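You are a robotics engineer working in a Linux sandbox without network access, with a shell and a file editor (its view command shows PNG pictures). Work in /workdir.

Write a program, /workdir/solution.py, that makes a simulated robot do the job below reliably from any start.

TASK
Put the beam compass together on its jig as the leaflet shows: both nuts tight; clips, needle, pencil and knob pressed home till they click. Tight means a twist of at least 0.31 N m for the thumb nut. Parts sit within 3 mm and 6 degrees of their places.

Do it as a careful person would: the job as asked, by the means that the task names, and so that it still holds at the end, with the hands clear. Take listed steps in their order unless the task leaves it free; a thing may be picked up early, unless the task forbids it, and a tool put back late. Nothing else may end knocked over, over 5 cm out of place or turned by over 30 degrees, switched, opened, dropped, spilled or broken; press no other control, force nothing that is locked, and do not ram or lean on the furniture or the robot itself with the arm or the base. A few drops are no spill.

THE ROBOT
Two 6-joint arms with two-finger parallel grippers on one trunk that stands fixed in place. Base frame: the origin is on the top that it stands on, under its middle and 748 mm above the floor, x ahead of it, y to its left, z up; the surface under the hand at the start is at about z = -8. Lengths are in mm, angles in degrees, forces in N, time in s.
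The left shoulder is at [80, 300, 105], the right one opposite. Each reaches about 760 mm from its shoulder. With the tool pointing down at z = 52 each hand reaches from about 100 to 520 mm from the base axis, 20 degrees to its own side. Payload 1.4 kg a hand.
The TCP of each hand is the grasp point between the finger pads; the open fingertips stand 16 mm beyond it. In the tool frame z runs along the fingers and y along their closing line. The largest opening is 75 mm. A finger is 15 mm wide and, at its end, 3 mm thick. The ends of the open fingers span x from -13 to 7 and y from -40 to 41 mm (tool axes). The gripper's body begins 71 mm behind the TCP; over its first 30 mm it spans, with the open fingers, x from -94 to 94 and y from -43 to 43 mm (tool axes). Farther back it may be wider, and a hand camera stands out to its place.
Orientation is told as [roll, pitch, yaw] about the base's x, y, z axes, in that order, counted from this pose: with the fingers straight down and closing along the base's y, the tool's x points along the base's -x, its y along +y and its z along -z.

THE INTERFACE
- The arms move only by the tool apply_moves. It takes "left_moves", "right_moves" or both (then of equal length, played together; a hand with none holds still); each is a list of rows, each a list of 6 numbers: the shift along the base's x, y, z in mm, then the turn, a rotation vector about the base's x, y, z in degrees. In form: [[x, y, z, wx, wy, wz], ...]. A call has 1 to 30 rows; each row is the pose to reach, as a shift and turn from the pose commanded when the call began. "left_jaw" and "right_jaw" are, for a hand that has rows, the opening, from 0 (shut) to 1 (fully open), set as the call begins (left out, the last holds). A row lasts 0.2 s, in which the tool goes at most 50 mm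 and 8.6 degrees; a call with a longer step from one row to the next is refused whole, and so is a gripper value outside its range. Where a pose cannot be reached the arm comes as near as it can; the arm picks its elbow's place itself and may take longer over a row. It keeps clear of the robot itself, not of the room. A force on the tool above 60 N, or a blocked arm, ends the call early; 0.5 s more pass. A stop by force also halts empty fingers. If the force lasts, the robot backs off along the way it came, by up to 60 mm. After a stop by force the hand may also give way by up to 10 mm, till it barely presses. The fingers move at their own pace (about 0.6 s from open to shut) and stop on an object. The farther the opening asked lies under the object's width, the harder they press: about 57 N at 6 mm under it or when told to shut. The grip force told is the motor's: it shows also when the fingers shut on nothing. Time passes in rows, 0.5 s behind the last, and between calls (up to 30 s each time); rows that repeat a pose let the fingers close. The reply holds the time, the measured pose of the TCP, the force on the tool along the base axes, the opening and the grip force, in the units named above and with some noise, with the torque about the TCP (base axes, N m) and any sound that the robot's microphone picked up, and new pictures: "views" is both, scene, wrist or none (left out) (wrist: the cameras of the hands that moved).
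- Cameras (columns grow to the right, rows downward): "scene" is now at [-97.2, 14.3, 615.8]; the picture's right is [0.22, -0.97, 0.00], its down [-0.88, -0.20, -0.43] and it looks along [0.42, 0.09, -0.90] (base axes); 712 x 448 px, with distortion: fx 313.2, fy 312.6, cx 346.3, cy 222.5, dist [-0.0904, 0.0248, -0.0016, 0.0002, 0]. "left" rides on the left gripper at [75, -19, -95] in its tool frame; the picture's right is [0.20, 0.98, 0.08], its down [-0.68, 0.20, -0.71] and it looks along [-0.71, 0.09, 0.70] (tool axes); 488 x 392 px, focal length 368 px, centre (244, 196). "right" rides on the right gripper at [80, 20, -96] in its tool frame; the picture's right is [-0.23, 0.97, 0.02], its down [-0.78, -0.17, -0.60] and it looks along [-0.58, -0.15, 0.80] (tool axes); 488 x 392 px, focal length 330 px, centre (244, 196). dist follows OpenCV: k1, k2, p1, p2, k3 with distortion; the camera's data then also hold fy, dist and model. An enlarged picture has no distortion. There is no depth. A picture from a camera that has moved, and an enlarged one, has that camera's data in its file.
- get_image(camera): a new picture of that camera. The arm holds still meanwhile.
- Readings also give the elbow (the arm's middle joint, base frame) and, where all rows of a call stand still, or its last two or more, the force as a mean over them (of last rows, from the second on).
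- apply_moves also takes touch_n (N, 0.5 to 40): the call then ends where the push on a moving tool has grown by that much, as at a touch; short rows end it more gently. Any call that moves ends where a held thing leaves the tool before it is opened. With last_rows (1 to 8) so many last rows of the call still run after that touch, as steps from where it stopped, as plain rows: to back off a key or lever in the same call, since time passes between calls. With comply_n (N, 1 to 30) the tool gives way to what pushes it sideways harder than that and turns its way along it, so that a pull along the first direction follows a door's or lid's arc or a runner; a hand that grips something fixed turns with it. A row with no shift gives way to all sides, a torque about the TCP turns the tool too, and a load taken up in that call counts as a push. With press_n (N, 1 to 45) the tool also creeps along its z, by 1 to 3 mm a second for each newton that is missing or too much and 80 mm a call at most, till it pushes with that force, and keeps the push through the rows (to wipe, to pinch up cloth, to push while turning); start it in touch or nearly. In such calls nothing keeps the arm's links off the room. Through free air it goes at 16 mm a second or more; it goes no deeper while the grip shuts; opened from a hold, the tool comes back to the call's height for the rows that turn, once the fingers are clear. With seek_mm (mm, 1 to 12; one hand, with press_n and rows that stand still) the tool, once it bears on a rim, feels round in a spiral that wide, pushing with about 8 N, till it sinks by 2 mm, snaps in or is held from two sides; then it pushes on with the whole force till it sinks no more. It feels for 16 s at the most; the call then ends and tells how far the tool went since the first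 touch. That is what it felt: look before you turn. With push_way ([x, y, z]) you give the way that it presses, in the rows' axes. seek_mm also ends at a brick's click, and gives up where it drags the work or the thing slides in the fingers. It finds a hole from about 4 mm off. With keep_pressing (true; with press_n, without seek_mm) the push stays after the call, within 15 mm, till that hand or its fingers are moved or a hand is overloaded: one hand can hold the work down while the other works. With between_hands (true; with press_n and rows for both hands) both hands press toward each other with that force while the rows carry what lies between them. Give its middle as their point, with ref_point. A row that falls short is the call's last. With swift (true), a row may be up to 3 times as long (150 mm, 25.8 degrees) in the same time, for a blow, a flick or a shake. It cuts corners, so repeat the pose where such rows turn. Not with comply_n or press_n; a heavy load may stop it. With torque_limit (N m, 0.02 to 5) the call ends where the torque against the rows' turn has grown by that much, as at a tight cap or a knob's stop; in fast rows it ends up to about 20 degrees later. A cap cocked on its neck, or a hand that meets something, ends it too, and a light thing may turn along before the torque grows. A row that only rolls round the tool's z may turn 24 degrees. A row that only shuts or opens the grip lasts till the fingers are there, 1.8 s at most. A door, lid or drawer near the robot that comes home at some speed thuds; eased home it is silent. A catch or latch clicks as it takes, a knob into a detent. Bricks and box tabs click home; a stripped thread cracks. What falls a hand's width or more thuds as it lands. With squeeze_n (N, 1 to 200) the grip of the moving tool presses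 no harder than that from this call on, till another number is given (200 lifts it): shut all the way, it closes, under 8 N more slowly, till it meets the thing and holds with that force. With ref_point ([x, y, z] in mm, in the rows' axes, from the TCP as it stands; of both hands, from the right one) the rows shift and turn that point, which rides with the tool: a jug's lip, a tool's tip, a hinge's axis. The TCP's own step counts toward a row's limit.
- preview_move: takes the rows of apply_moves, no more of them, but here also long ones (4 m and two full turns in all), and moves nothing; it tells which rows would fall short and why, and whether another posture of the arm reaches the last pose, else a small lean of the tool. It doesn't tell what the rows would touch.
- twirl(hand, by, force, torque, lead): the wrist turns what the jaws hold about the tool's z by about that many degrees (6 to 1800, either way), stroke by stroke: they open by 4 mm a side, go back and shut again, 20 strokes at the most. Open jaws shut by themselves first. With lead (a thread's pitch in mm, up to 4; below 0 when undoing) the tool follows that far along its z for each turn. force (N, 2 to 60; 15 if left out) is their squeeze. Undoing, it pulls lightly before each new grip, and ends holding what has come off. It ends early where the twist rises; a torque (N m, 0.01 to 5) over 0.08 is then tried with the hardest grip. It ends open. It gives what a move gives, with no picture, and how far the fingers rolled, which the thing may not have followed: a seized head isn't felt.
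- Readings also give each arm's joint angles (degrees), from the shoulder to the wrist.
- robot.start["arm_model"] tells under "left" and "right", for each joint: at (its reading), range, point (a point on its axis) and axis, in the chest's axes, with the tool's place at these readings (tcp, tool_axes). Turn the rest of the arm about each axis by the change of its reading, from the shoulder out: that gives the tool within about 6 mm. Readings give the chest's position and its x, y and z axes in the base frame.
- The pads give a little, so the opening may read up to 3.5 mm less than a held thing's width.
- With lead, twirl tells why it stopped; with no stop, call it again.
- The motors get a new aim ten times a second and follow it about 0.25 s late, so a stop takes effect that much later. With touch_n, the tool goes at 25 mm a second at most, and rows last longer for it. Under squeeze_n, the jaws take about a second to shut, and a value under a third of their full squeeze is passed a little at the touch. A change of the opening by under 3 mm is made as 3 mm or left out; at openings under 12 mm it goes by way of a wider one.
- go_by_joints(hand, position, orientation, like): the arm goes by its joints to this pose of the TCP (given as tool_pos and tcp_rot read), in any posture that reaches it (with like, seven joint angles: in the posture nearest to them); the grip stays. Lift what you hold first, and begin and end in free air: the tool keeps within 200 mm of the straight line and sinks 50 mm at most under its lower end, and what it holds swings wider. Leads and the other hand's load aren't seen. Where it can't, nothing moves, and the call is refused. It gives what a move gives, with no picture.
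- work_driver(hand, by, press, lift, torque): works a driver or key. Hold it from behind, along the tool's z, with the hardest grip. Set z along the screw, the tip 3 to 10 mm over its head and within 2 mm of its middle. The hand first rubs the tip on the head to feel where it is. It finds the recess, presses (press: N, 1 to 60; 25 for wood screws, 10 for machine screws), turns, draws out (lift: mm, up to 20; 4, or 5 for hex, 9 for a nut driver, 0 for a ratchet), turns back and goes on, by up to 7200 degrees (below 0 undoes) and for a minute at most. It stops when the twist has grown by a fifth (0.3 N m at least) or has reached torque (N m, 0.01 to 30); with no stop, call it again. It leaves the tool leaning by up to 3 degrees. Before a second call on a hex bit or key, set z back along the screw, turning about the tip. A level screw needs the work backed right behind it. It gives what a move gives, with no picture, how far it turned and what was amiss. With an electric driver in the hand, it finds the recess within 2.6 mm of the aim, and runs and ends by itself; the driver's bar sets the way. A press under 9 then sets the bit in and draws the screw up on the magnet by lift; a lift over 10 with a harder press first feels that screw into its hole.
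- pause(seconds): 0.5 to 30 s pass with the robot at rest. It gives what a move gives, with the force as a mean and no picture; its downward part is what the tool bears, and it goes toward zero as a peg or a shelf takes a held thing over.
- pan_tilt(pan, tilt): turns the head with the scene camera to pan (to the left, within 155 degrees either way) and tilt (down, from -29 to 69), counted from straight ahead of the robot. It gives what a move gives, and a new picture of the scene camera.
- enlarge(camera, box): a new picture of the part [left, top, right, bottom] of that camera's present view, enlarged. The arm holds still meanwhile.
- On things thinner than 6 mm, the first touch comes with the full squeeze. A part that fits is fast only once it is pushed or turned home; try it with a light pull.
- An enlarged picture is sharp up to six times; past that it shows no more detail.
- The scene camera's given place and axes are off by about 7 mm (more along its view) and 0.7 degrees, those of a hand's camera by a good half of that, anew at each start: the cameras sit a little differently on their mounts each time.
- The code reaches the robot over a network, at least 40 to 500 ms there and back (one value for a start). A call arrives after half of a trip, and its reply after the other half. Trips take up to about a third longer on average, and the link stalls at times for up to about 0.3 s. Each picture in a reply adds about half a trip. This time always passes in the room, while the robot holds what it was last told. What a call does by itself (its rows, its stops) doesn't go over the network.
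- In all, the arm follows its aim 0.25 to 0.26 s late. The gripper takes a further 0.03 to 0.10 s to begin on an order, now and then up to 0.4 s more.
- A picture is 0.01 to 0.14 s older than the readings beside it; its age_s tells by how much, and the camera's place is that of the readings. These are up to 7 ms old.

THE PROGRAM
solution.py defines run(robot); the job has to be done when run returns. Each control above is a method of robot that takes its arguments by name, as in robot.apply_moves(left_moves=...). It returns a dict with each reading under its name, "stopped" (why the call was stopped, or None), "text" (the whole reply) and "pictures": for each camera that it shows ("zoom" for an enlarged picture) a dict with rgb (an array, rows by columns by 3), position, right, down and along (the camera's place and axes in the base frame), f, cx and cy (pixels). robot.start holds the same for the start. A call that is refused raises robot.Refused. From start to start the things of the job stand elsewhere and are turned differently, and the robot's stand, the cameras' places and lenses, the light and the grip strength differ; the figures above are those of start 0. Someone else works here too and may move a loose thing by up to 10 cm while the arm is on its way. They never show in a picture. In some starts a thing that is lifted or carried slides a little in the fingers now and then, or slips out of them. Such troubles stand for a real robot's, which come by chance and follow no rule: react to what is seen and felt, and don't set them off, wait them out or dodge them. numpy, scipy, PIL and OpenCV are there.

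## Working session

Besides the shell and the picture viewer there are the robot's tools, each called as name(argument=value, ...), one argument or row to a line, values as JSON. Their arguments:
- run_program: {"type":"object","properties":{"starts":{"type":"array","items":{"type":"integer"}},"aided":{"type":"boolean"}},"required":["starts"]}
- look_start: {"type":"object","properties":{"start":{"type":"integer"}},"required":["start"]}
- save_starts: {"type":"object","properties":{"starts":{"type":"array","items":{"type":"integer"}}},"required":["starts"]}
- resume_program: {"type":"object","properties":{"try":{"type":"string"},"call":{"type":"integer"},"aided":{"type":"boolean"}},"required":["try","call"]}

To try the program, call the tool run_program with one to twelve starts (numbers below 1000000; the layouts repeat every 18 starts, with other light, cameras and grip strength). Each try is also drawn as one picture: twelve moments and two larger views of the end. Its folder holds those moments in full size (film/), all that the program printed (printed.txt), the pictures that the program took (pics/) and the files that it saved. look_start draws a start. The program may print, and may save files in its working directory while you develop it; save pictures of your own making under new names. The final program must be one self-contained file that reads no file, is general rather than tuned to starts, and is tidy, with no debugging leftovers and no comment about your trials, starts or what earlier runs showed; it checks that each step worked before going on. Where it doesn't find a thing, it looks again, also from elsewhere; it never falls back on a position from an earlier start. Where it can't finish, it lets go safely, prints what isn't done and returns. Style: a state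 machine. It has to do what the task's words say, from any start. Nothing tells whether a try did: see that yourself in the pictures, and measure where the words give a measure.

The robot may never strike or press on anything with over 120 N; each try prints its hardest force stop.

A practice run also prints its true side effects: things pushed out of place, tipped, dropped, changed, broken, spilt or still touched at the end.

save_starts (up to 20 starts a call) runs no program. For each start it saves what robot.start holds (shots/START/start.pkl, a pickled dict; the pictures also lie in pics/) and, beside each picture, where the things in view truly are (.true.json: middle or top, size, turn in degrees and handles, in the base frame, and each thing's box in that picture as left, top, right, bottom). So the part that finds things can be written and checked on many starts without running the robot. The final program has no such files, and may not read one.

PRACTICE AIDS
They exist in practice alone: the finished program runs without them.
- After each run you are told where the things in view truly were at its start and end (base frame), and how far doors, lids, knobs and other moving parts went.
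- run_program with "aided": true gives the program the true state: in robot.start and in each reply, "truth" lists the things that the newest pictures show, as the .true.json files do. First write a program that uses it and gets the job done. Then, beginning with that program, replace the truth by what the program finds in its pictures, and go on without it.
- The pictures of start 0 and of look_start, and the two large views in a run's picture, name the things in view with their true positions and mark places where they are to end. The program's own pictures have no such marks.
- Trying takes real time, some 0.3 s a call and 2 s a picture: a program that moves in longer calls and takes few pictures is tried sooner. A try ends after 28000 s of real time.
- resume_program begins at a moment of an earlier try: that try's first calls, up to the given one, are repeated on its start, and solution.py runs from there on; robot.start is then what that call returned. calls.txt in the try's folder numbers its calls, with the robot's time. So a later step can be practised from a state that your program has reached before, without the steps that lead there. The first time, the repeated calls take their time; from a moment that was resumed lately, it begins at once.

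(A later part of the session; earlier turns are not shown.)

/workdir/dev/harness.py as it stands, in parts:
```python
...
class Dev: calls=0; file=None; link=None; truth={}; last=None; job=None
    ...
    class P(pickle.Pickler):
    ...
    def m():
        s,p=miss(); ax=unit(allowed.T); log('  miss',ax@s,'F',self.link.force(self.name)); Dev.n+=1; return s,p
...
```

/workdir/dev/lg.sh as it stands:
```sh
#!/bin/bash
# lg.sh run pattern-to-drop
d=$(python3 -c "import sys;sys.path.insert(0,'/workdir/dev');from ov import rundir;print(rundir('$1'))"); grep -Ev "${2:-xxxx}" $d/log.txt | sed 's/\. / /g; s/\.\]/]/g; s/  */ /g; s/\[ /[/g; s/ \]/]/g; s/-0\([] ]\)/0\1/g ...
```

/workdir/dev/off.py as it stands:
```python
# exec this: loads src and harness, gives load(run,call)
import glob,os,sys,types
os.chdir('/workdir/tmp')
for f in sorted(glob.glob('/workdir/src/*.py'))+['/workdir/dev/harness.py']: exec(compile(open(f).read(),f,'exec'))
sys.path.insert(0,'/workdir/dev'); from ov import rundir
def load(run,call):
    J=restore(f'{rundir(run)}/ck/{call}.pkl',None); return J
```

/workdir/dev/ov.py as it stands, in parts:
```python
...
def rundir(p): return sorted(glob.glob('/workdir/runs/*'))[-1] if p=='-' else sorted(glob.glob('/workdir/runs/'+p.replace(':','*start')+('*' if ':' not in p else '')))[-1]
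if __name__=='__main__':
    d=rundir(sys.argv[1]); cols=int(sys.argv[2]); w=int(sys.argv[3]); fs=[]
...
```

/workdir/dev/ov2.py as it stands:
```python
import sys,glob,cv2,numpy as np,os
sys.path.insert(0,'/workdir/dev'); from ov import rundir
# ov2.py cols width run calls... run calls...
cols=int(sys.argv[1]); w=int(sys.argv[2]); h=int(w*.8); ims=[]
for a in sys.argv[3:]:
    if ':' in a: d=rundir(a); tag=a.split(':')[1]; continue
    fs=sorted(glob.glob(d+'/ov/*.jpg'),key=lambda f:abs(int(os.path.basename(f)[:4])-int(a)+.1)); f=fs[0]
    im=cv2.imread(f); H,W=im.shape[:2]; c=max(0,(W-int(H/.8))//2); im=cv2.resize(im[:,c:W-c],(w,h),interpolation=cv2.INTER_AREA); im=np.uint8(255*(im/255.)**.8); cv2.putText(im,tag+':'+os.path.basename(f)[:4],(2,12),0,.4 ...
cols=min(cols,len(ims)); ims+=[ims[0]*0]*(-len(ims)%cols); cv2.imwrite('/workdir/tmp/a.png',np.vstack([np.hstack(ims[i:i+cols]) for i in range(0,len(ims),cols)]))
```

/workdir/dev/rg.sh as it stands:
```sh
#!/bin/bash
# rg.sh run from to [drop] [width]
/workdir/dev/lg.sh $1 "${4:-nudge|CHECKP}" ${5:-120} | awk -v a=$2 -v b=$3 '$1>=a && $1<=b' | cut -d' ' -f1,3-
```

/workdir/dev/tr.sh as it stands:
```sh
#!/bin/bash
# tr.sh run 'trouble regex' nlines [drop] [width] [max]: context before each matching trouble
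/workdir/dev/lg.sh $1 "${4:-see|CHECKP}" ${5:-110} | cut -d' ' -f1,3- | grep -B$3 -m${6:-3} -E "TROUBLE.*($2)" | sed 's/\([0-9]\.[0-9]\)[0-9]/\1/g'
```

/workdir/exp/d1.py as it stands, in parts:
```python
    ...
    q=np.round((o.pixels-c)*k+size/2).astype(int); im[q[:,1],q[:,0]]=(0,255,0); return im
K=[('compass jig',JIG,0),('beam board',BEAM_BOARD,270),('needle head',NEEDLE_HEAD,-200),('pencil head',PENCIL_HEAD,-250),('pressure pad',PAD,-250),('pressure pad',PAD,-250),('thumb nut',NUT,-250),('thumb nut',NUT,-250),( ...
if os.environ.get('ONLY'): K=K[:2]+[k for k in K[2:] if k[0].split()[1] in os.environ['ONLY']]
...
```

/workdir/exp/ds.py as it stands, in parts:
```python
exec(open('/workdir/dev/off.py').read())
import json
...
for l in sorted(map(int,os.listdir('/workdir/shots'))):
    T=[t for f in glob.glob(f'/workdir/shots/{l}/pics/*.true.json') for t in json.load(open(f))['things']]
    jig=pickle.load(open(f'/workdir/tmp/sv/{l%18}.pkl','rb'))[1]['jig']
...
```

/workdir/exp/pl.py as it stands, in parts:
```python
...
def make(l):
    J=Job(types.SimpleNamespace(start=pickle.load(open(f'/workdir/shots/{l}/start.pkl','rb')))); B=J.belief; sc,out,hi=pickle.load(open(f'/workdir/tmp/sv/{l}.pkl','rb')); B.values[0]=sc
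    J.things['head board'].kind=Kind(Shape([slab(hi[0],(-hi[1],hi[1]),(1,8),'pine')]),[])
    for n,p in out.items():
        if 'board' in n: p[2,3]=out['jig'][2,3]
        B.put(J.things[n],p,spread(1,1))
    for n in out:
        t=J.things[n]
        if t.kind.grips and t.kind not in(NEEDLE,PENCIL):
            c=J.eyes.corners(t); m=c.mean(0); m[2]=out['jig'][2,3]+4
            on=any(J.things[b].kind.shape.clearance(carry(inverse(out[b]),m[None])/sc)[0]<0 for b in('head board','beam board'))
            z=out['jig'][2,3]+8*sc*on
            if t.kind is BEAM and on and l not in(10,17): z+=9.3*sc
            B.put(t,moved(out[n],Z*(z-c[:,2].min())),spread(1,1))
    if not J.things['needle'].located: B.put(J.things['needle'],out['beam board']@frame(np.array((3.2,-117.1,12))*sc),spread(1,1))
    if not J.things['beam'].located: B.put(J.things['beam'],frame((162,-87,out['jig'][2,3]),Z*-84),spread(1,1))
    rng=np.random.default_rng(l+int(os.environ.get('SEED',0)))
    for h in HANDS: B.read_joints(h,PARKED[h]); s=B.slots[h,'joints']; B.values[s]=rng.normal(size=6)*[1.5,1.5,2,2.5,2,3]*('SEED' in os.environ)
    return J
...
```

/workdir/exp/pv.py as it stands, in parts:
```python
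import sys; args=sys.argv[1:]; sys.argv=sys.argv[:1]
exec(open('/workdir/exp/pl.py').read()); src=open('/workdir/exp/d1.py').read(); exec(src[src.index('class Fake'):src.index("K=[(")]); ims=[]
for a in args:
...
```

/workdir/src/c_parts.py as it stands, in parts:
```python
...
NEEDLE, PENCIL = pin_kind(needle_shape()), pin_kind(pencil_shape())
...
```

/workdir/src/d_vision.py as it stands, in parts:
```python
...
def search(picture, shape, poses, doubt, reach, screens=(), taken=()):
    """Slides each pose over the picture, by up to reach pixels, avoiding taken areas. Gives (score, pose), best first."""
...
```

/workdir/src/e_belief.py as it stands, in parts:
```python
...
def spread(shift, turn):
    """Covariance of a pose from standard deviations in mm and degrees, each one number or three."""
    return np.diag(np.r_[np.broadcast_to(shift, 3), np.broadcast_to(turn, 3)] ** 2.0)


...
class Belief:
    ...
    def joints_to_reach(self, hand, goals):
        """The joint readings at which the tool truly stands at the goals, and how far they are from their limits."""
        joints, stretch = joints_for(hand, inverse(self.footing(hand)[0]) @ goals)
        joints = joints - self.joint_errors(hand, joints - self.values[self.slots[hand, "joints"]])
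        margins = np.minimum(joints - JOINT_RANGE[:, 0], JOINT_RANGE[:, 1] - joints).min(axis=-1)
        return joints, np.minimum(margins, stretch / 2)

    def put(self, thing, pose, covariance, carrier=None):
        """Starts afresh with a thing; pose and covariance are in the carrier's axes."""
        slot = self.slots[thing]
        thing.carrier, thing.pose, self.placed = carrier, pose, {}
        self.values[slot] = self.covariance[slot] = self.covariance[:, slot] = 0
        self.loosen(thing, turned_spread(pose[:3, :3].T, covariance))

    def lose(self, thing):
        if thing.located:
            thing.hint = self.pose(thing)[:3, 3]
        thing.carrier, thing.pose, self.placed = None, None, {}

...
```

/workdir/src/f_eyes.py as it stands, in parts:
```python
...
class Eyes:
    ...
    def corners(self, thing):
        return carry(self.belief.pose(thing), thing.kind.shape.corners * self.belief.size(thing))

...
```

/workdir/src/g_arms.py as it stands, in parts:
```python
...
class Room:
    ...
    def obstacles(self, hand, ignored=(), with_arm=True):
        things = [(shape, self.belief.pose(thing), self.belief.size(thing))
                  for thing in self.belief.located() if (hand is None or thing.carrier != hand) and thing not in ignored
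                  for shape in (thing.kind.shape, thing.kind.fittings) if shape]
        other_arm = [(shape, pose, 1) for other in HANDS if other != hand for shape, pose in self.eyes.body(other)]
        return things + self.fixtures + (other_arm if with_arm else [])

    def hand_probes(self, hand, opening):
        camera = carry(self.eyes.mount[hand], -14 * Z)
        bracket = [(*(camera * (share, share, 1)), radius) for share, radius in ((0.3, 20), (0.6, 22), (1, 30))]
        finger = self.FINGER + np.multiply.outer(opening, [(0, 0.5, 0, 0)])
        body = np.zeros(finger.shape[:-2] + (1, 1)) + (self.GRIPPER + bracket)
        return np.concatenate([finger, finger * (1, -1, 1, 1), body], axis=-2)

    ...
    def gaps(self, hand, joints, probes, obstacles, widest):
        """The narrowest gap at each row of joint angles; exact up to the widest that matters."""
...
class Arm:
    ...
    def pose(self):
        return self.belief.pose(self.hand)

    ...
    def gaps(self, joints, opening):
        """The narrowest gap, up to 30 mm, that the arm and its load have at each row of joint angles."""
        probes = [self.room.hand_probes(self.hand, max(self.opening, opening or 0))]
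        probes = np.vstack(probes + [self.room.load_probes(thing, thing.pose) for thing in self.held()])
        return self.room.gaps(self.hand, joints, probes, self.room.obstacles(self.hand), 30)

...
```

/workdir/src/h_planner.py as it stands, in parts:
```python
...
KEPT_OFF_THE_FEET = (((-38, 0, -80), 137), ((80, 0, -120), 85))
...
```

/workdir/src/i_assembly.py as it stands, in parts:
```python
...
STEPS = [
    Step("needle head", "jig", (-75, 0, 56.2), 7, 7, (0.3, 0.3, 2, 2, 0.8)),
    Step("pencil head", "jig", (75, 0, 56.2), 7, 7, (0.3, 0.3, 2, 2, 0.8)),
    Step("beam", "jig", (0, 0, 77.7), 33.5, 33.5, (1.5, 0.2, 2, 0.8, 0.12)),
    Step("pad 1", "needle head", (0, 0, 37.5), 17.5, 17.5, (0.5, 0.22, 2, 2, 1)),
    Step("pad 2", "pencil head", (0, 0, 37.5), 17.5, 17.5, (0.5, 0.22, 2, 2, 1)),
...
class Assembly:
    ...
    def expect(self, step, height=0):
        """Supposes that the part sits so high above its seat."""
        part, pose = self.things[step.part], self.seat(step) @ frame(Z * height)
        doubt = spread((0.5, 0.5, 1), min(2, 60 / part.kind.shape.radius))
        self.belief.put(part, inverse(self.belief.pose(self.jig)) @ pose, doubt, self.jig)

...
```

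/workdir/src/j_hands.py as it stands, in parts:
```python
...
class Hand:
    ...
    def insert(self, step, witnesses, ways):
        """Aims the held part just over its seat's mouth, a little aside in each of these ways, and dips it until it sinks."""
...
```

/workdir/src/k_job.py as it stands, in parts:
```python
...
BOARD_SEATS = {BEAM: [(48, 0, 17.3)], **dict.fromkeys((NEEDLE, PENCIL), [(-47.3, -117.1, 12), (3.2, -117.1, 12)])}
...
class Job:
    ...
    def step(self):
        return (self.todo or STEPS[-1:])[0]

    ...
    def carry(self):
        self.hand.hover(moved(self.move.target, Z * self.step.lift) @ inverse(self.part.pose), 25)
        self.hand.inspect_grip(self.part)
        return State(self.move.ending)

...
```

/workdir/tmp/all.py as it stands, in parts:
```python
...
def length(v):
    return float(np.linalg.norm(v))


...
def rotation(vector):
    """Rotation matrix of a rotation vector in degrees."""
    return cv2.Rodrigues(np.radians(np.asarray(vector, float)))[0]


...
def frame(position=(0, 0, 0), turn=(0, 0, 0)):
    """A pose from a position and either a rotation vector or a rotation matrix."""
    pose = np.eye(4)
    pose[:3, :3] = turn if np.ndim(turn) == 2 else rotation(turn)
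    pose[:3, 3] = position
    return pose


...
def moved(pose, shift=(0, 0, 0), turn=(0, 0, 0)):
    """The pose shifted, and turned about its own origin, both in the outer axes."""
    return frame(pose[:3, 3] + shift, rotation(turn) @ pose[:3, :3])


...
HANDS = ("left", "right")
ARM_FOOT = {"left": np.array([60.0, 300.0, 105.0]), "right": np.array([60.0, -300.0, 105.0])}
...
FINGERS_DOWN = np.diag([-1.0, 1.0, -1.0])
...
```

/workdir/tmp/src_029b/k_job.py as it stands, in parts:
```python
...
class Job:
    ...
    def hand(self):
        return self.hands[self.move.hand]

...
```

View /workdir/tmp/a.png

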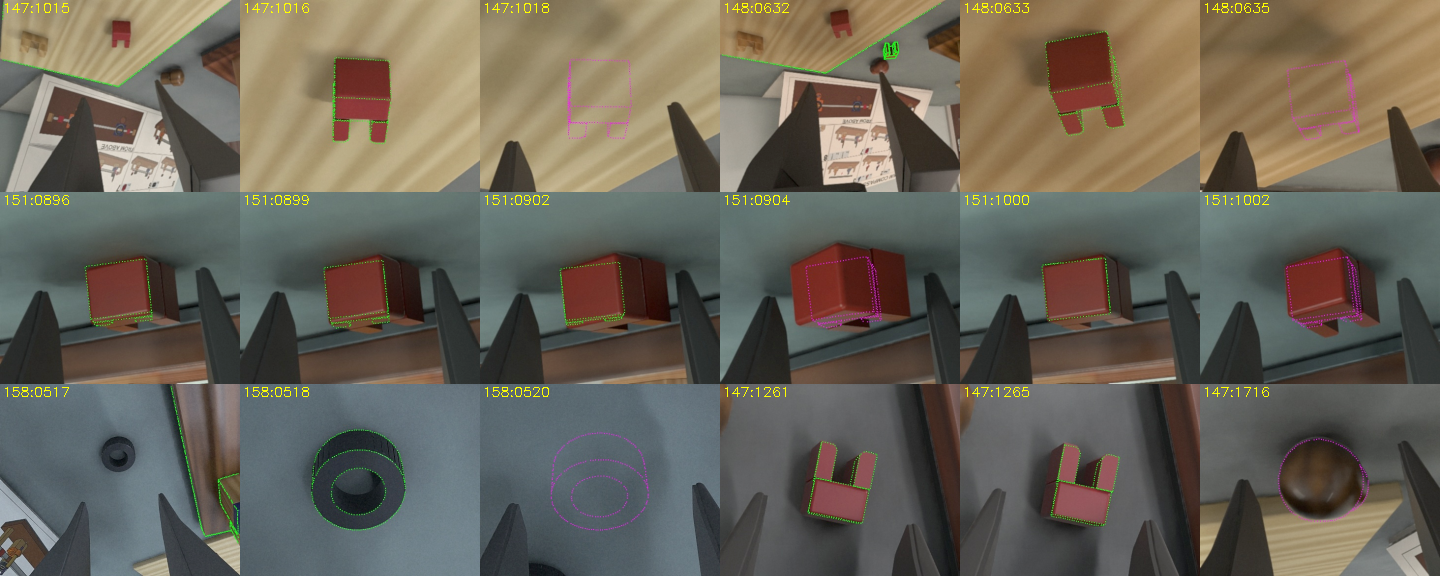

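```bash
cd /workdir && ls runs/041_start151/pics | grep -E "^(0?89[0-9])" | tr '\n' ' '; for s in 149:2 154:2 158:1; do dev/lg.sh 041:${s%:*} xxx 100 | grep -m1 "see scene clip ${s#*:}" | cut -c1-60; done; dev/rg.sh 041:154 860 1050 'see|CHECKP|nudge|preview|miss|aim' 110; dev/tr.sh 041:156 'needle' 9 'CHECKP|nudge|board|jig' 110 1
```

```text
890_zoom.json 890_zoom.png 891_zoom.json 891_zoom.png 892_zoom.json 892_zoom.png 897_zoom.json 897_zoom.png 898_zoom.json 898_zoom.png 50 13s see scene clip 2 True [0.73 e0.76 b0.79 c0.91 sh1.00 
55 55s see scene clip 2 True [0.74 e0.77 b0.82 c0.88 sh1.00 
62 62s see scene clip 1 True [0.79 e0.82 b0.85 c0.89 sh1.00 
860 push r [0 3 -14] F [-1 -3 12] [-0.2 0 0] d [-0.2 0.1 -0.3 0 0 0] False
861 push l [0 0 -9] F [1 -1 7] [-0.1 -0.1 0] d [0.1 0.6 -0.2 0.2 0 0] False
862 push r [0 3 -16] F [0 -3 14] [-0.2 0 0] d [-0.2 -0.2 -0.3 0 0 0] False
863 push l [0 0 -12] F [1 0 11] [-0.1 -0.1 0] d [-0.3 0.4 -0.5 0.1 0.1 0] False
864 push r [-1 3 -17] F [0 -4 16] [-0.2 0 0] d [-0.2 0.2 -0.4 0 0.1 0] False
865 push l [0 0 -15] F [2 0 13] [-0.2 -0.1 0] d [-0.5 0.5 -0.6 0.2 0.1 0] False
866 push r [-1 4 -19] F [0 -2 18] [-0.2 0 0] d [-0.1 0 -0.1 0 0 0] False
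867 CALL apply_moves {'swift': False} heard: snap
867 push l [0 0 -18] F [0 -1 17] [-0.3 -0.2 0] d [-0.8 0.3 -1.6 0.1 0.3 0] True
868 push l [0 0 0] F [-2 0 1] [-0.1 -0.1 0] d [1.2 -1.7 1.5 -0.5 -0.4 -0.1] True
869 push r [0 0 0] F [0 -2 4] [0 0.1 0] d [0.4 0.7 2.2 0.3 -0.2 0] True
873 PLAN clip 1 left insert cost 2.1 open 35 lean 30/0 cpu 0.6
875 VERIFY clip 1 [-0.2 -0.1 0.1 0.2 1.7 -0.8]
879 tipped [0.4 0 -0.2 -1.2 -0.9 0]
880 tipped [0 -0.3 -0.1 -1.1 -0.4 0]
887 exam scene clip 2 0.8 [167 -140 -31] up [-0.9 -0.3 -0.2]
889 exam right clip 2 0.64 [160 -129 -41] up [-0.2 0.2 1]
889 exam settle clip 2 [0 0 0]
889 PLAN clip 2 left insert cost 2.1 open 35 lean 20/0 cpu 2.6
889 TROUBLE plan no hand can bring the clip 2 to its place
895 tipped [0.3 -0.1 -0.1 -1 -0.3 0]
896 tipped [0 -0.3 -0.1 -1.1 -0.4 0]
904 exam scene clip 2 0.02 [72 -299 1] up [-0.4 -0.2 0.9]
905 exam scene clip 2 0.23 [277 -64 9] up [-0.2 -0.1 -1]
906 exam scene clip 2 0.16 [242 198 8] up [0 1 -0.1]
907 exam scene clip 2 0 [237 199 4] up [0 0.2 1]
916 exam scene clip 2 -0.0 [316 -235 0] up [0 0.3 1]
917 exam scene clip 2 0.1 [423 -583 -7] up [-0.1 1 -0.2]
918 exam scene clip 2 0.18 [334 -503 3] up [-0.1 -0.7 -0.7]
919 exam scene clip 2 0.21 [240 196 12] up [0.1 1 -0.1]
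920 exam scene clip 2 0.08 [339 -508 -1] up [0.1 1 0.1]
923 exam left clip 2 0.39 [287 -51 13] up [-0.2 0.1 1]
924 exam left clip 2 0 [263 -65 0] up [-0.2 0 1]
928 exam right clip 2 0.67 [285 -64 8] up [-0.1 1 -0.2]
929 exam right clip 2 0.44 [300 -24 23] up [-0.2 0.1 1]
937 exam left clip 2 0.6 [265 -66 2] up [0 -0.1 1]
937 exam settle clip 2 [0 0 0]
937 PLAN clip 2 left set_down cost 33.3 open 33 lean 58/53 cpu 14.0
941 PLAN clip 2 right insert cost 16.0 open 35 lean 26/15 cpu 2.0
948 TROUBLE take the clip 2 is not where it should be
954 tipped [0.3 0.2 -0.5 -0.7 -1 0]
955 tipped [0 -0.5 0.3 -0.9 -0.7 0]
964 exam scene clip 2 0 [221 196 1] up [0 0 1]
965 exam scene clip 2 0.21 [275 -63 7] up [0 1 0.1]
966 exam scene clip 2 0 [264 -24 3] up [0 0.3 1]
967 exam scene clip 2 0 [324 -15 16] up [0 1 0]
973 exam scene clip 2 0.24 [332 -247 -5] up [0 1 0]
974 exam scene clip 2 0.02 [424 -418 -2] up [0.1 1 0]
975 exam scene clip 2 0 [144 -332 2] up [0 1 0]
976 exam scene clip 2 0 [82 312 2] up [0 1 0]
977 exam scene clip 2 0 [326 -243 4] up [0 1 0.3]
995 exam scene clip 2 0.13 [338 -506 -1] up [-0.1 -0.3 -1]
996 exam scene clip 2 0.12 [339 -506 -1] up [-0.1 -0.2 -1]
997 exam scene clip 2 0.11 [518 -407 0] up [-0.7 -0.7 0.1]
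998 exam scene clip 2 0.15 [420 -576 -4] up [-0.9 -0.1 0.4]
1000 exam scene clip 2 0 [279 553 4] up [0 0 1]
1003 exam right clip 2 0.53 [252 -70 27] up [-0.4 -0.1 0.9]
1004 exam right clip 2 0.22 [393 -31 8] up [0.1 0.4 0.9]
1008 exam left clip 2 0.54 [259 -46 20] up [0 0.8 0.6]
1009 exam left clip 2 0.58 [388 -14 13] up [0 0.8 0.6]
1013 exam right clip 2 0.47 [273 -66 -1] up [0.1 1 0]
1014 exam right clip 2 0.42 [299 -25 23] up [-0.2 0.1 1]
1015 exam right clip 2 0.47 [307 -22 12] up [0.1 0.2 1]
1019 exam left clip 2 0.48 [261 -51 15] up [-0.3 0 0.9]
1020 exam left clip 2 0.64 [262 -44 25] up [-0.7 0.7 0]
1027 exam right clip 2 0.58 [255 -68 24] up [0 0.1 1]
1027 exam settle clip 2 [0 0 0]
1027 PLAN clip 2 right set_down cost 27.7 open 35 lean 97/8 cpu 9.1
1030 PLAN clip 2 left insert cost 1.1 open 35 lean 10/7 cpu 0.2
1036 TROUBLE take the clip 2 is not where it should be
1042 tipped [0 0 -0.3 -1.2 0.3 0]
1044 tipped [0 -0.4 0.1 -1.1 -0.4 0]
872 exam scene needle 0 [94 -329 -2] up [0 1 0]
873 exam scene needle 0.6 [137 -251 -3] up [0 1 0]
874 exam scene needle 0.7 [135 -283 -7] up [0 1 0]
875 exam scene needle 0 [81 -370 -2] up [0 1 0]
875 see scene needle True [0.7 e0.7 b0.7 c0.8 sh0.6 su0] d 1.2mm 0.6deg
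876 preview right hand would fall short: row 7, 8 (row 7: the arm would meet the robot's body; short by 
877 preview right hand would fall short: row 7, 8 (row 7: the arm would meet the robot's body; short by 
878 preview right hand would fall short: row 7, 8 (row 7: the arm would meet the robot's body; short by 
879 preview right hand would fall short: row 7, 8 (row 7: the arm would meet the robot's body; short by 
879 TROUBLE approach the needle is not where it was
```

```bash
cd /workdir && cat > exp/t2.py <<'E'
exec(open('/workdir/dev/off.py').read())
r=sys.argv[1]; seen={}
for c in sorted(int(f[:-4]) for f in os.listdir(rundir(r)+'/ck')):
    J=load(r,c)
    for k,v in Dev.truth.items():
        if re.search(sys.argv[2],k[0]) and k[1][2]<70 and all(length(np.subtract(k[1],p))>6 for p in seen.get(k[0],[])):
            seen.setdefault(k[0],[]).append(k[1]); print(c,J.state.name,J.step.part,J.hand.name,k,v['tilt'])
E
python3 exp/t2.py 041:156 'compass needle'; python3 exp/t2.py 041:154 'clip' | head -20; cat > exp/crop.py <<'E'
import sys,glob,cv2,json,numpy as np,os
sys.path.insert(0,'/workdir/dev'); from ov import rundir
# best scene zoom containing a point
ims=[]
for a in sys.argv[1:]:
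    r,p=a.split('@'); p=np.array(eval(p),float); best=None
    for f in sorted(glob.glob(rundir(r)+'/pics/0[0-7]?_zoom.json')):
        d=json.load(open(f)); v=p-np.array(d['position']); z=v@d['along']
        if d['position'][2]<500: continue
        u=np.array([v@d['right'],v@d['down']])/z*d['f']+(d['cx'],d['cy']); h=int(85*d['f']/z); W,H=2*d['cx'],2*d['cy']
        im=cv2.imread(f[:-5]+'.png'); H,W=im.shape[:2]
        if h<u[0]<W-h and h<u[1]<H-h and (best is None or h>best[0]): best=h,im[int(u[1])-h:int(u[1])+h,int(u[0])-h:int(u[0])+h]
    ims.append(cv2.resize(best[1],(340,340),interpolation=cv2.INTER_CUBIC))
cv2.imwrite('/workdir/tmp/a.png',np.hstack(ims))
E
python3 exp/crop.py 041:149@190,-255,35 041:154@260,-205,30 041:156@212,-175,35 041:158@150,-190,35
```

```text
4 CHOOSE_STEP needle head left ('compass needle', (212.0, -201.0, 59.0)) 4
766 CARRY clip 2 right ('compass needle', (128.0, -248.0, 2.0)) 90
4 CHOOSE_STEP needle head left ('end clip', (277.0, -245.0, 5.0)) 90
4 CHOOSE_STEP needle head left ('end clip', (230.0, -199.0, -3.0)) 90
688 CARRY clip 1 right ('end clip', (155.0, -135.0, -3.0)) 90
688 CARRY clip 1 right ('end clip', (278.0, -245.0, 23.0)) 90
690 SET_DOWN clip 1 right ('end clip', (389.0, 91.0, 33.0)) 90
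699 CHOOSE_STEP clip 1 right ('end clip', (394.0, 87.0, 1.0)) 89
699 CHOOSE_STEP clip 1 right ('end clip', (389.0, 88.0, -3.0)) 90
814 CARRY clip 1 left ('end clip', (389.0, 88.0, 16.0)) 90
```

View /workdir/tmp/a.png

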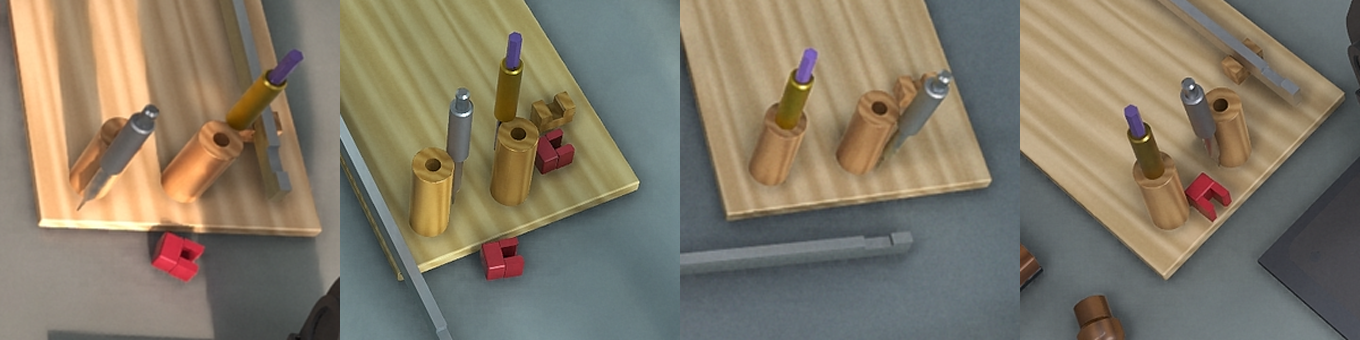

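```bash
cd /workdir && cat > exp/bf.py <<'E'
import sys; args=sys.argv[1:]; sys.argv=sys.argv[:1]
exec(open('/workdir/exp/pl.py').read())
import json
NAMES={'compass needle':['needle'],'holder pencil':['pencil'],'end clip':['clip 1','clip 2'],'wooden knob':['knob'],'beam board':['beam board'],'compass jig':['jig'],'thumb nut':['nut 1','nut 2'],'pressure pad':['pad 1','pad 2'],'head board':['head board']}
def truemake(l):
    J=make(l); B=J.belief
    T=[t for f in glob.glob(f'/workdir/shots/{l}/pics/*.true.json') for t in json.load(open(f))['things']]
    for t in T:
        if t['name'] in NAMES:
            th=min((J.things[n] for n in NAMES[t['name']]),key=lambda th:length(B.pose(th)[:3,3]-t['centre']))
            p=B.pose(th); d=t['centre']-carry(p,th.kind.shape.middle*B.scale)
            if th.name=='jig': d[2]+=3
            if th.name=='head board': d[2]=0
            if length(d)<40: B.put(th,moved(p,d),spread(1,1))
    for n in('jig','head board'): p=B.pose(J.things[n]).copy(); p[2,3]=B.pose(J.things['beam board'])[2,3]; B.put(J.things[n],p,spread(1,1))
    return J
if __name__=='__main__':
  for l in map(int,args):
    J=truemake(l); B=J.belief
    for s in STEPS[:7]: J.assembly.expect(s)
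    t=min((J.things[n] for n in('clip 1','clip 2')),key=lambda t:B.pose(t)[0,3]); P=B.pose(t); m=J.eyes.corners(t).mean(0)
    seats=[B.pose(J.things['beam board'])@frame(np.array(s)*B.scale) for s in BOARD_SEATS[NEEDLE]]
    print('L',l,m.round(),'axis yaw',np.degrees(np.arctan2(P[1,2],P[0,2])).round(),'holders',[s[:2,3].round() for s in seats])
    G=np.array([(d,le,sp) for d in range(0,360,10) for le in range(0,56,5) for sp in range(0,360,10) if le or not d])
    R=np.array([rotation(Z*d)@rotation(Y*le)@rotation(Z*sp)@FINGERS_DOWN for d,le,sp in G]); ok=np.abs(R[:,2,1])<0.4; G,R=G[ok],R[ok]
    tools=np.array([frame(m-r[:,2]*14,r) for r in R])
    for case in('asis','holders','gone'):
        for n in('needle','pencil'):
            th=J.things[n]
            if case=='holders': B.put(th,min(seats,key=lambda s:length((s-B.pose(th))[:3,3])),spread(1,1))
            if case=='gone': B.lose(th)
        obs=J.room.obstacles(None,[t],with_arm=False)
        for h in HANDS:
            q,mg=B.joints_to_reach(h,tools)
            room=np.min([np.linalg.norm((tools[:,:3]@(*pt,1)-foot)[:,:2],axis=1)-rad for foot in ARM_FOOT.values() for pt,rad in KEPT_OFF_THE_FEET],axis=0)
            i=np.flatnonzero((mg>3)&(room>-10))
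            if not len(i): print(' ',case,h,'none'); continue
            g=np.concatenate([J.room.gaps(h,q[k],J.room.hand_probes(h,27),obs,10) for k in np.array_split(i,1+len(i)//200)])
            o=np.argsort(-np.minimum(g,room[i]/2))[:3]
            print(' ',case,h,'n',((g>0)&(room[i]>0)).sum(),*[f"{G[i[k]]} gap{g[k]:.0f} room{room[i[k]]:.0f} m{mg[i[k]]:.0f};" for k in o])
E
python3 exp/bf.py 5 14 3 10
```

```text
L 5 [ 163. -262.   -2.] axis yaw 63.0 holders [array([ 204., -219.]), array([ 205., -267.])]
  asis left n 0 [120  50 210] gap-7 room-6 m62; [120  45 210] gap-8 room-8 m52; [130  35 220] gap-8 room-9 m33;
  asis right n 0 [280  30  20] gap-1 room-3 m26; [280  40  10] gap-2 room-3 m28; [100  40  30] gap-2 room1 m25;
  holders left n 0 [120  50 210] gap-5 room-6 m62; [120  45 210] gap-7 room-8 m52; [110  50 210] gap-7 room1 m64;
  holders right n 7 [110  40   0] gap2 room5 m28; [110  35   0] gap2 room2 m29; [100  40   0] gap1 room16 m26;
  gone left n 0 [110  25 220] gap-0 room-2 m13; [120  20 220] gap0 room-4 m3; [110  20 230] gap-2 room2 m5;
  gone right n 14 [110  40   0] gap2 room5 m28; [110  35   0] gap2 room2 m29; [100  30  10] gap1 room5 m28;
L 14 [ 139. -195.   12.] axis yaw 2.0 holders [array([ 154., -177.]), array([ 154., -224.])]
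  asis left n 0 [110  20  70] gap-1 room1 m25; [110  25  70] gap-1 room7 m25; [100  20  80] gap-1 room4 m24;
  asis right n 0 [110  25  70] gap-1 room7 m19; [140  35  40] gap-2 room-1 m23; [120  25  70] gap-1 room-4 m20;
  holders left n 0 [110  20  70] gap-1 room1 m25; [170  30 210] gap-1 room5 m13; [110  25  70] gap-1 room7 m25;
  holders right n 0 [110  25  70] gap-1 room7 m19; [170  30 210] gap-1 room5 m26; [140  35  40] gap-2 room-1 m23;
  gone left n 5 [ 60  30 160] gap0 room9 m44; [ 70  20 330] gap0 room21 m4; [ 60  25 160] gap1 room1 m35;
  gone right n 10 [50 20  0] gap2 room17 m23; [ 60  15 350] gap2 room4 m26; [50 15  0] gap2 room4 m26;
L 3 [ 201. -270.   -1.] axis yaw 165.0 holders [array([ 246., -218.]), array([ 252., -267.])]
  asis left n 7 [120  40 180] gap0 room1 m29; [130  35 190] gap0 room4 m17; [100  35 170] gap0 room4 m21;
  asis right n 340 [110  10   0] gap4 room10 m26; [110   5   0] gap4 room8 m26; [120   5 350] gap4 room7 m25;
  holders left n 7 [140  30 190] gap1 room4 m3; [120  40 180] gap2 room1 m29; [130  35 190] gap0 room4 m17;
  holders right n 374 [110   5   0] gap4 room8 m26; [110  10   0] gap4 room10 m26; [120   5 350] gap4 room7 m25;
  gone left n 37 [ 80  30 180] gap2 room13 m6; [100  30 180] gap2 room9 m9; [110  30 180] gap2 room6 m9;
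  gone right n 894 [  0   0 100] gap5 room14 m27; [  0   0 280] gap5 room11 m26; [100   5   0] gap4 room16 m28;
L 10 [ 230. -202.   -3.] axis yaw 85.0 holders [array([ 262., -171.]), array([ 267., -218.])]
  asis left n 184 [180  10   0] gap5 room15 m5; [180  15   0] gap4 room9 m7; [170  10  10] gap4 room17 m8;
  asis right n 283 [170  35 180] gap3 room41 m20; [170  40 180] gap3 room36 m18; [180  20 350] gap3 room9 m4;
  holders left n 139 [180  15   0] gap4 room9 m7; [170  10  10] gap4 room17 m8; [170   5  10] gap4 room22 m4;
  holders right n 258 [170  40 180] gap3 room36 m18; [180  25 350] gap2 room5 m8; [170  30   0] gap2 room7 m13;
  gone left n 286 [180  10   0] gap5 room15 m5; [180  15   0] gap4 room9 m7; [170  10  10] gap4 room17 m8;
  gone right n 392 [180  30 180] gap3 room18 m21; [170  35 180] gap3 room41 m20; [170  30 180] gap3 room42 m23;
```

```bash
cd /workdir && python3 - <<'E'
s=open('exp/bf.py').read()
s=s.replace("for case in('asis','holders','gone'):","for case in('holders',(20,0),(15,0),(-7,22)):")
s=s.replace("        obs=J.room","""        if not isinstance(case,str):
            for th in [J.things[n] for n in('needle','pencil','beam board')]+[t]*(l==14): B.put(th,moved(B.pose(th),np.r_[case,0]),spread(1,1))
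            tools[:,:2,3]+=np.array(case)*(l==14)
        obs=J.room""")
open('exp/bf2.py','w').write(s)
E
python3 exp/bf2.py 5 14 | grep -v holders
```

```text
  (20, 0) left n 0 [ 90  45 190] gap-0 room-3 m48; [ 80  45 180] gap-2 room-3 m45; [100  40 200] gap-2 room-5 m41;
  (20, 0) right n 51 [90 20  0] gap4 room10 m30; [90 25  0] gap4 room15 m29; [90 30  0] gap4 room19 m28;
  (15, 0) left n 1 [ 80  45 190] gap1 room2 m44; [ 70  40 190] gap1 room-1 m28; [ 70  45 190] gap-1 room6 m37;
  (15, 0) right n 147 [90 20  0] gap4 room10 m30; [60 10 20] gap4 room10 m29; [90 25  0] gap4 room15 m29;
  (-7, 22) left n 1 [ 80  45 190] gap1 room2 m44; [ 90  45 190] gap1 room-3 m48; [ 80  45 180] gap0 room-3 m45;
  (-7, 22) right n 148 [310  20   0] gap4 room10 m30; [90 20  0] gap4 room10 m30; [320  15   0] gap4 room11 m30;
  (20, 0) left n 1 [110  20  80] gap1 room1 m33; [170  45 200] gap-1 room2 m23; [120  25  70] gap-1 room1 m33;
  (20, 0) right n 1 [180  35 200] gap0 room2 m22; [120  25  70] gap-1 room1 m14; [170  45 200] gap-1 room2 m24;
  (15, 0) left n 2 [110  20  80] gap1 room7 m31; [120  20  70] gap0 room2 m32; [130  25  60] gap-1 room1 m32;
  (15, 0) right n 0 [130  25  60] gap-1 room1 m12; [120  25  70] gap-1 room7 m9; [180  40 190] gap-1 room1 m19;
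  (-7, 22) left n 16 [120  15  80] gap2 room10 m38; [130  15  70] gap2 room6 m36; [150  20  40] gap1 room5 m35;
  (-7, 22) right n 6 [180  45 190] gap1 room12 m22; [190  45 180] gap1 room1 m16; [180  35 200] gap0 room19 m25;
```

```bash
cd /workdir && dev/rg.sh 041:154 881 889 'CHECKP|nudge' 150; grep -n "exam" dev/harness.py | cut -c1-260; python3 dev/ov2.py 3 300 041:154 882 887 889
```

```text
881 see scene jig True [0.83 e0.88 b0.90 c0.86 sh0.66 su1] d 0.0mm 0.0deg
882 see scene clip 2 False [0.02 e0.03 b0.07 c0.00 sh1.00 su0] [0.03 e0.07 b0.14 c0.00 sh1.00 su2] d 0.0mm 0.0deg
887 exam scene clip 2 0.8 [167 -140 -31] up [-0.9 -0.3 -0.2]
887 see scene clip 2 True [0.82 e0.83 b0.83 c0.97 sh1.00 su0] d 1.8mm 0.1deg
889 exam right clip 2 0.64 [160 -129 -41] up [-0.2 0.2 1]
889 see right clip 2 True [0.64 e0.66 b0.68 c0.93 sh1.00 su0] [0.64 e0.66 b0.68 c0.93 sh1.00 su0] d 0.8mm 0.1deg
889 exam settle clip 2 [0 0 0]
889 PLAN clip 2 left insert cost 2.1 open 35 lean 20/0 cpu 2.6
889 TROUBLE plan no hand can bring the clip 2 to its place
102:def examine(self,c,t,p):
103:    r=_examine(self,c,t,p); log('  exam',c,t.name,round(r[0],2),carry(r[1],t.kind.shape.middle).round(),'up',r[1][2,:3].round(1)); return r
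104:_examine=Finder.examine; Finder.examine=examine
125:    p=self.belief.pose(t)[:3,3].copy(); _settle(self,t); log('  exam settle',t.name,(self.belief.pose(t)[:3,3]-p).round(1))
```

View /workdir/tmp/a.png

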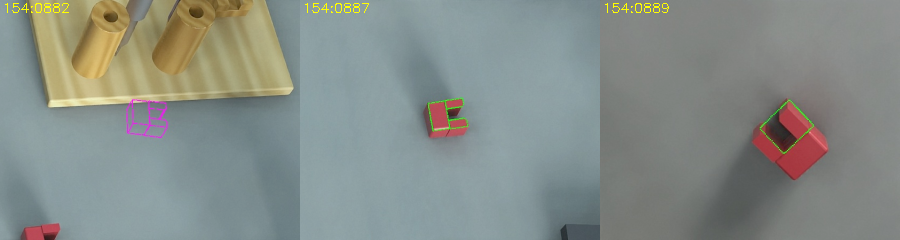

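```bash
cd /workdir && for s in 147 152; do dev/tr.sh 041:$s 'pad 1 does not' 400 'CHECKP|nudge|jig' 105 1 | awk '/PLAN pad 1/{f=1} f' | grep -vE "see scene|miss" | awk '/dip/{n++} n<4' | awk '{a[NR]=$0} END{for(i=1;i<=NR;i++) if(a[i]~/PLAN/||i>NR-11) print a[i]}'; done
```

```text
260 PLAN pad 1 left insert cost 2.1 open 51 lean 17/15 cpu 0.7
262 PLAN pad 1 left insert cost 2.2 open 51 lean 17/15 cpu 0.0
276 PLAN pad 1 left insert cost 0.8 open 0 lean 17/15 cpu 0.0
297 see left needle head True [0.7 e0.7 b0.7 c0.9 sh0.3 su1] d 0.2mm 0.2deg
297 see left pad 1 True [0.7 e0.7 b0.7 c0.9 sh0.6 su0] d 0.0mm 0.1deg
298 dip 7.8 0.1 [-4.4 4.2 1]
299 see left needle head True [0.6 e0.6 b0.6 c0.8 sh0.3 su1] [0.7 e0.7 b0.7 c0.9 sh0.3 su5
299 see left pad 1 True [0.7 e0.7 b0.7 c0.9 sh0.6 su0] d 0.0mm 0.0deg
300 dip -4.5 -2.0 [-0.7 -0.4 -1.5]
302 see left needle head True [0.7 e0.7 b0.7 c1.0 sh0.3 su1] d 0.2mm 0.1deg
302 see left pad 1 True [0.7 e0.7 b0.7 c0.9 sh0.7 su0] d 0.0mm 0.0deg
304 see left needle head True [0.7 e0.7 b0.7 c1.0 sh0.3 su1] d 0.1mm 0.1deg
304 see left pad 1 True [0.7 e0.7 b0.7 c0.9 sh0.8 su0] d 0.0mm 0.0deg
304 aim 2 0.9
271 PLAN pad 1 left insert cost 2.6 open 54 lean 8/8 cpu 0.6
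273 PLAN pad 1 left insert cost 2.6 open 54 lean 8/8 cpu 0.0
285 PLAN pad 1 left insert cost 0.9 open 0 lean 8/6 cpu 0.0
309 see left needle head True [0.7 e0.7 b0.7 c1.0 sh0.3 su1] d 0.1mm 0.0deg
309 see left pad 1 True [0.7 e0.7 b0.7 c0.9 sh0.8 su0] d 0.0mm 0.1deg
311 see left needle head True [0.7 e0.7 b0.7 c1.0 sh0.3 su1] d 0.1mm 0.1deg
311 see left pad 1 True [0.7 e0.7 b0.7 c0.9 sh0.8 su0] d 0.0mm 0.0deg
313 see left needle head True [0.7 e0.7 b0.7 c1.0 sh0.3 su1] d 0.1mm 0.0deg
313 see left pad 1 True [0.7 e0.7 b0.7 c0.9 sh0.8 su0] d 0.0mm 0.0deg
315 see left needle head True [0.7 e0.8 b0.8 c1.0 sh0.3 su0] d 0.1mm 0.0deg
315 see left pad 1 True [0.7 e0.7 b0.7 c0.9 sh0.8 su0] d 0.0mm 0.0deg
317 see left needle head True [0.8 e0.8 b0.8 c1.0 sh0.3 su0] d 0.1mm 0.0deg
317 see left pad 1 True [0.7 e0.7 b0.7 c0.9 sh0.8 su0] d 0.0mm 0.0deg
317 aim 6 0.9
```

```bash
cd /workdir && for s in 041:147 041:152 040:143; do dev/lg.sh $s 'CHECKP|nudge|see' 100 | awk '/PLAN pad 1/{f=1} /TROUBLE/{if(f)exit} f' | grep -B2 -E " dip [0-9]" | grep -E "miss|dip [0-9]" | cut -d' ' -f1,3- | sed 's/ F .*//' | tr '\n' '|' | cut -c1-520; echo; done; python3 dev/ov2.py 4 370 041:147 295 297 299 304 041:152 301 303 305 317
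```

```text
295 miss [-0.11 -0.06 -0.42 1.48 -0.26 0.12]|296 dip 11.8 5.8 [-2.7 3.4 1.8]|298 dip 7.8 0.1 [-4.4 4.2 1]|304 miss [-0.06 0 -0.61 1.5 -0.35 0.87]|305 dip 11.6 5.8 [-1.8 1.8 2.3]|307 dip 7.6 0.1 [-3.8 3.4 3.4]|313 miss [-0.27 0 -0.15 1.46 -0.26 0.73]|314 dip 12.1 6.4 [0.5 0.3 4.5]|316 dip 7.4 -0.0 [-2.8 2.9 3.5]|324 miss [-0.07 -0.11 -1.1 1.69 -0.33 0.19]|325 dip 11.1 5.9 [-1.2 0.3 3.2]|327 dip 7.1 -0.1 [-3.9 3 2.3]|

300 miss [-0.32 0.01 -0.68 1.45 -1 0.42]|301 dip 11.7 6.7 [-2.9 2.3 2.9]|303 dip 7.3 0.3 [-2.8 2.9 3.6]|317 miss [-0.22 -0.11 -0.03 1.8 -1.36 0.28]|318 dip 12.4 7.5 [-1.2 1.6 3.1]|320 dip 7.1 0.3 [0.8 0.6 5.8]|326 miss [-0.27 0.11 -0.25 1.91 -1.59 0.13]|327 dip 12.3 7.5 [-4.4 4.4 0.7]|329 dip 6.9 0.2 [0.1 0.3 4.7]|361 miss [-0.1 -0.07 -1.08 2.58 -1.99 0.29]|362 dip 11.6 7.2 [-2.9 3.9 1.4]|364 dip 6.8 0.2 [-0.6 0.7 5.9]|

335 miss [-0.03 -0.21 0.24 1.05 -0.63 -0.02]|336 dip 12.4 7.6 [-3.2 3.3 -0.7]|338 dip 6.8 0.1 [-3.6 3.9 0.4]|346 miss [0.11 -0.1 -1.66 1.36 -0.87 0.35]|347 dip 10.6 6.2 [-0.9 -0.2 1.9]|349 dip 6.4 0.1 [-1.8 2.5 2.8]|353 miss [0.09 0.02 -2.06 1.35 -0.86 0.33]|354 dip 10.2 5.8 [-0.6 -0.8 1.6]|356 dip 6.4 0.1 [-1.4 0.4 2.4]|364 miss [-0.08 -0.08 -1.29 1.37 -0.7 0.29]|365 dip 10.9 6.8 [-0.7 0.5 2.5]|367 dip 6.3 0.2 [-4 3.5 -0.7]|
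```

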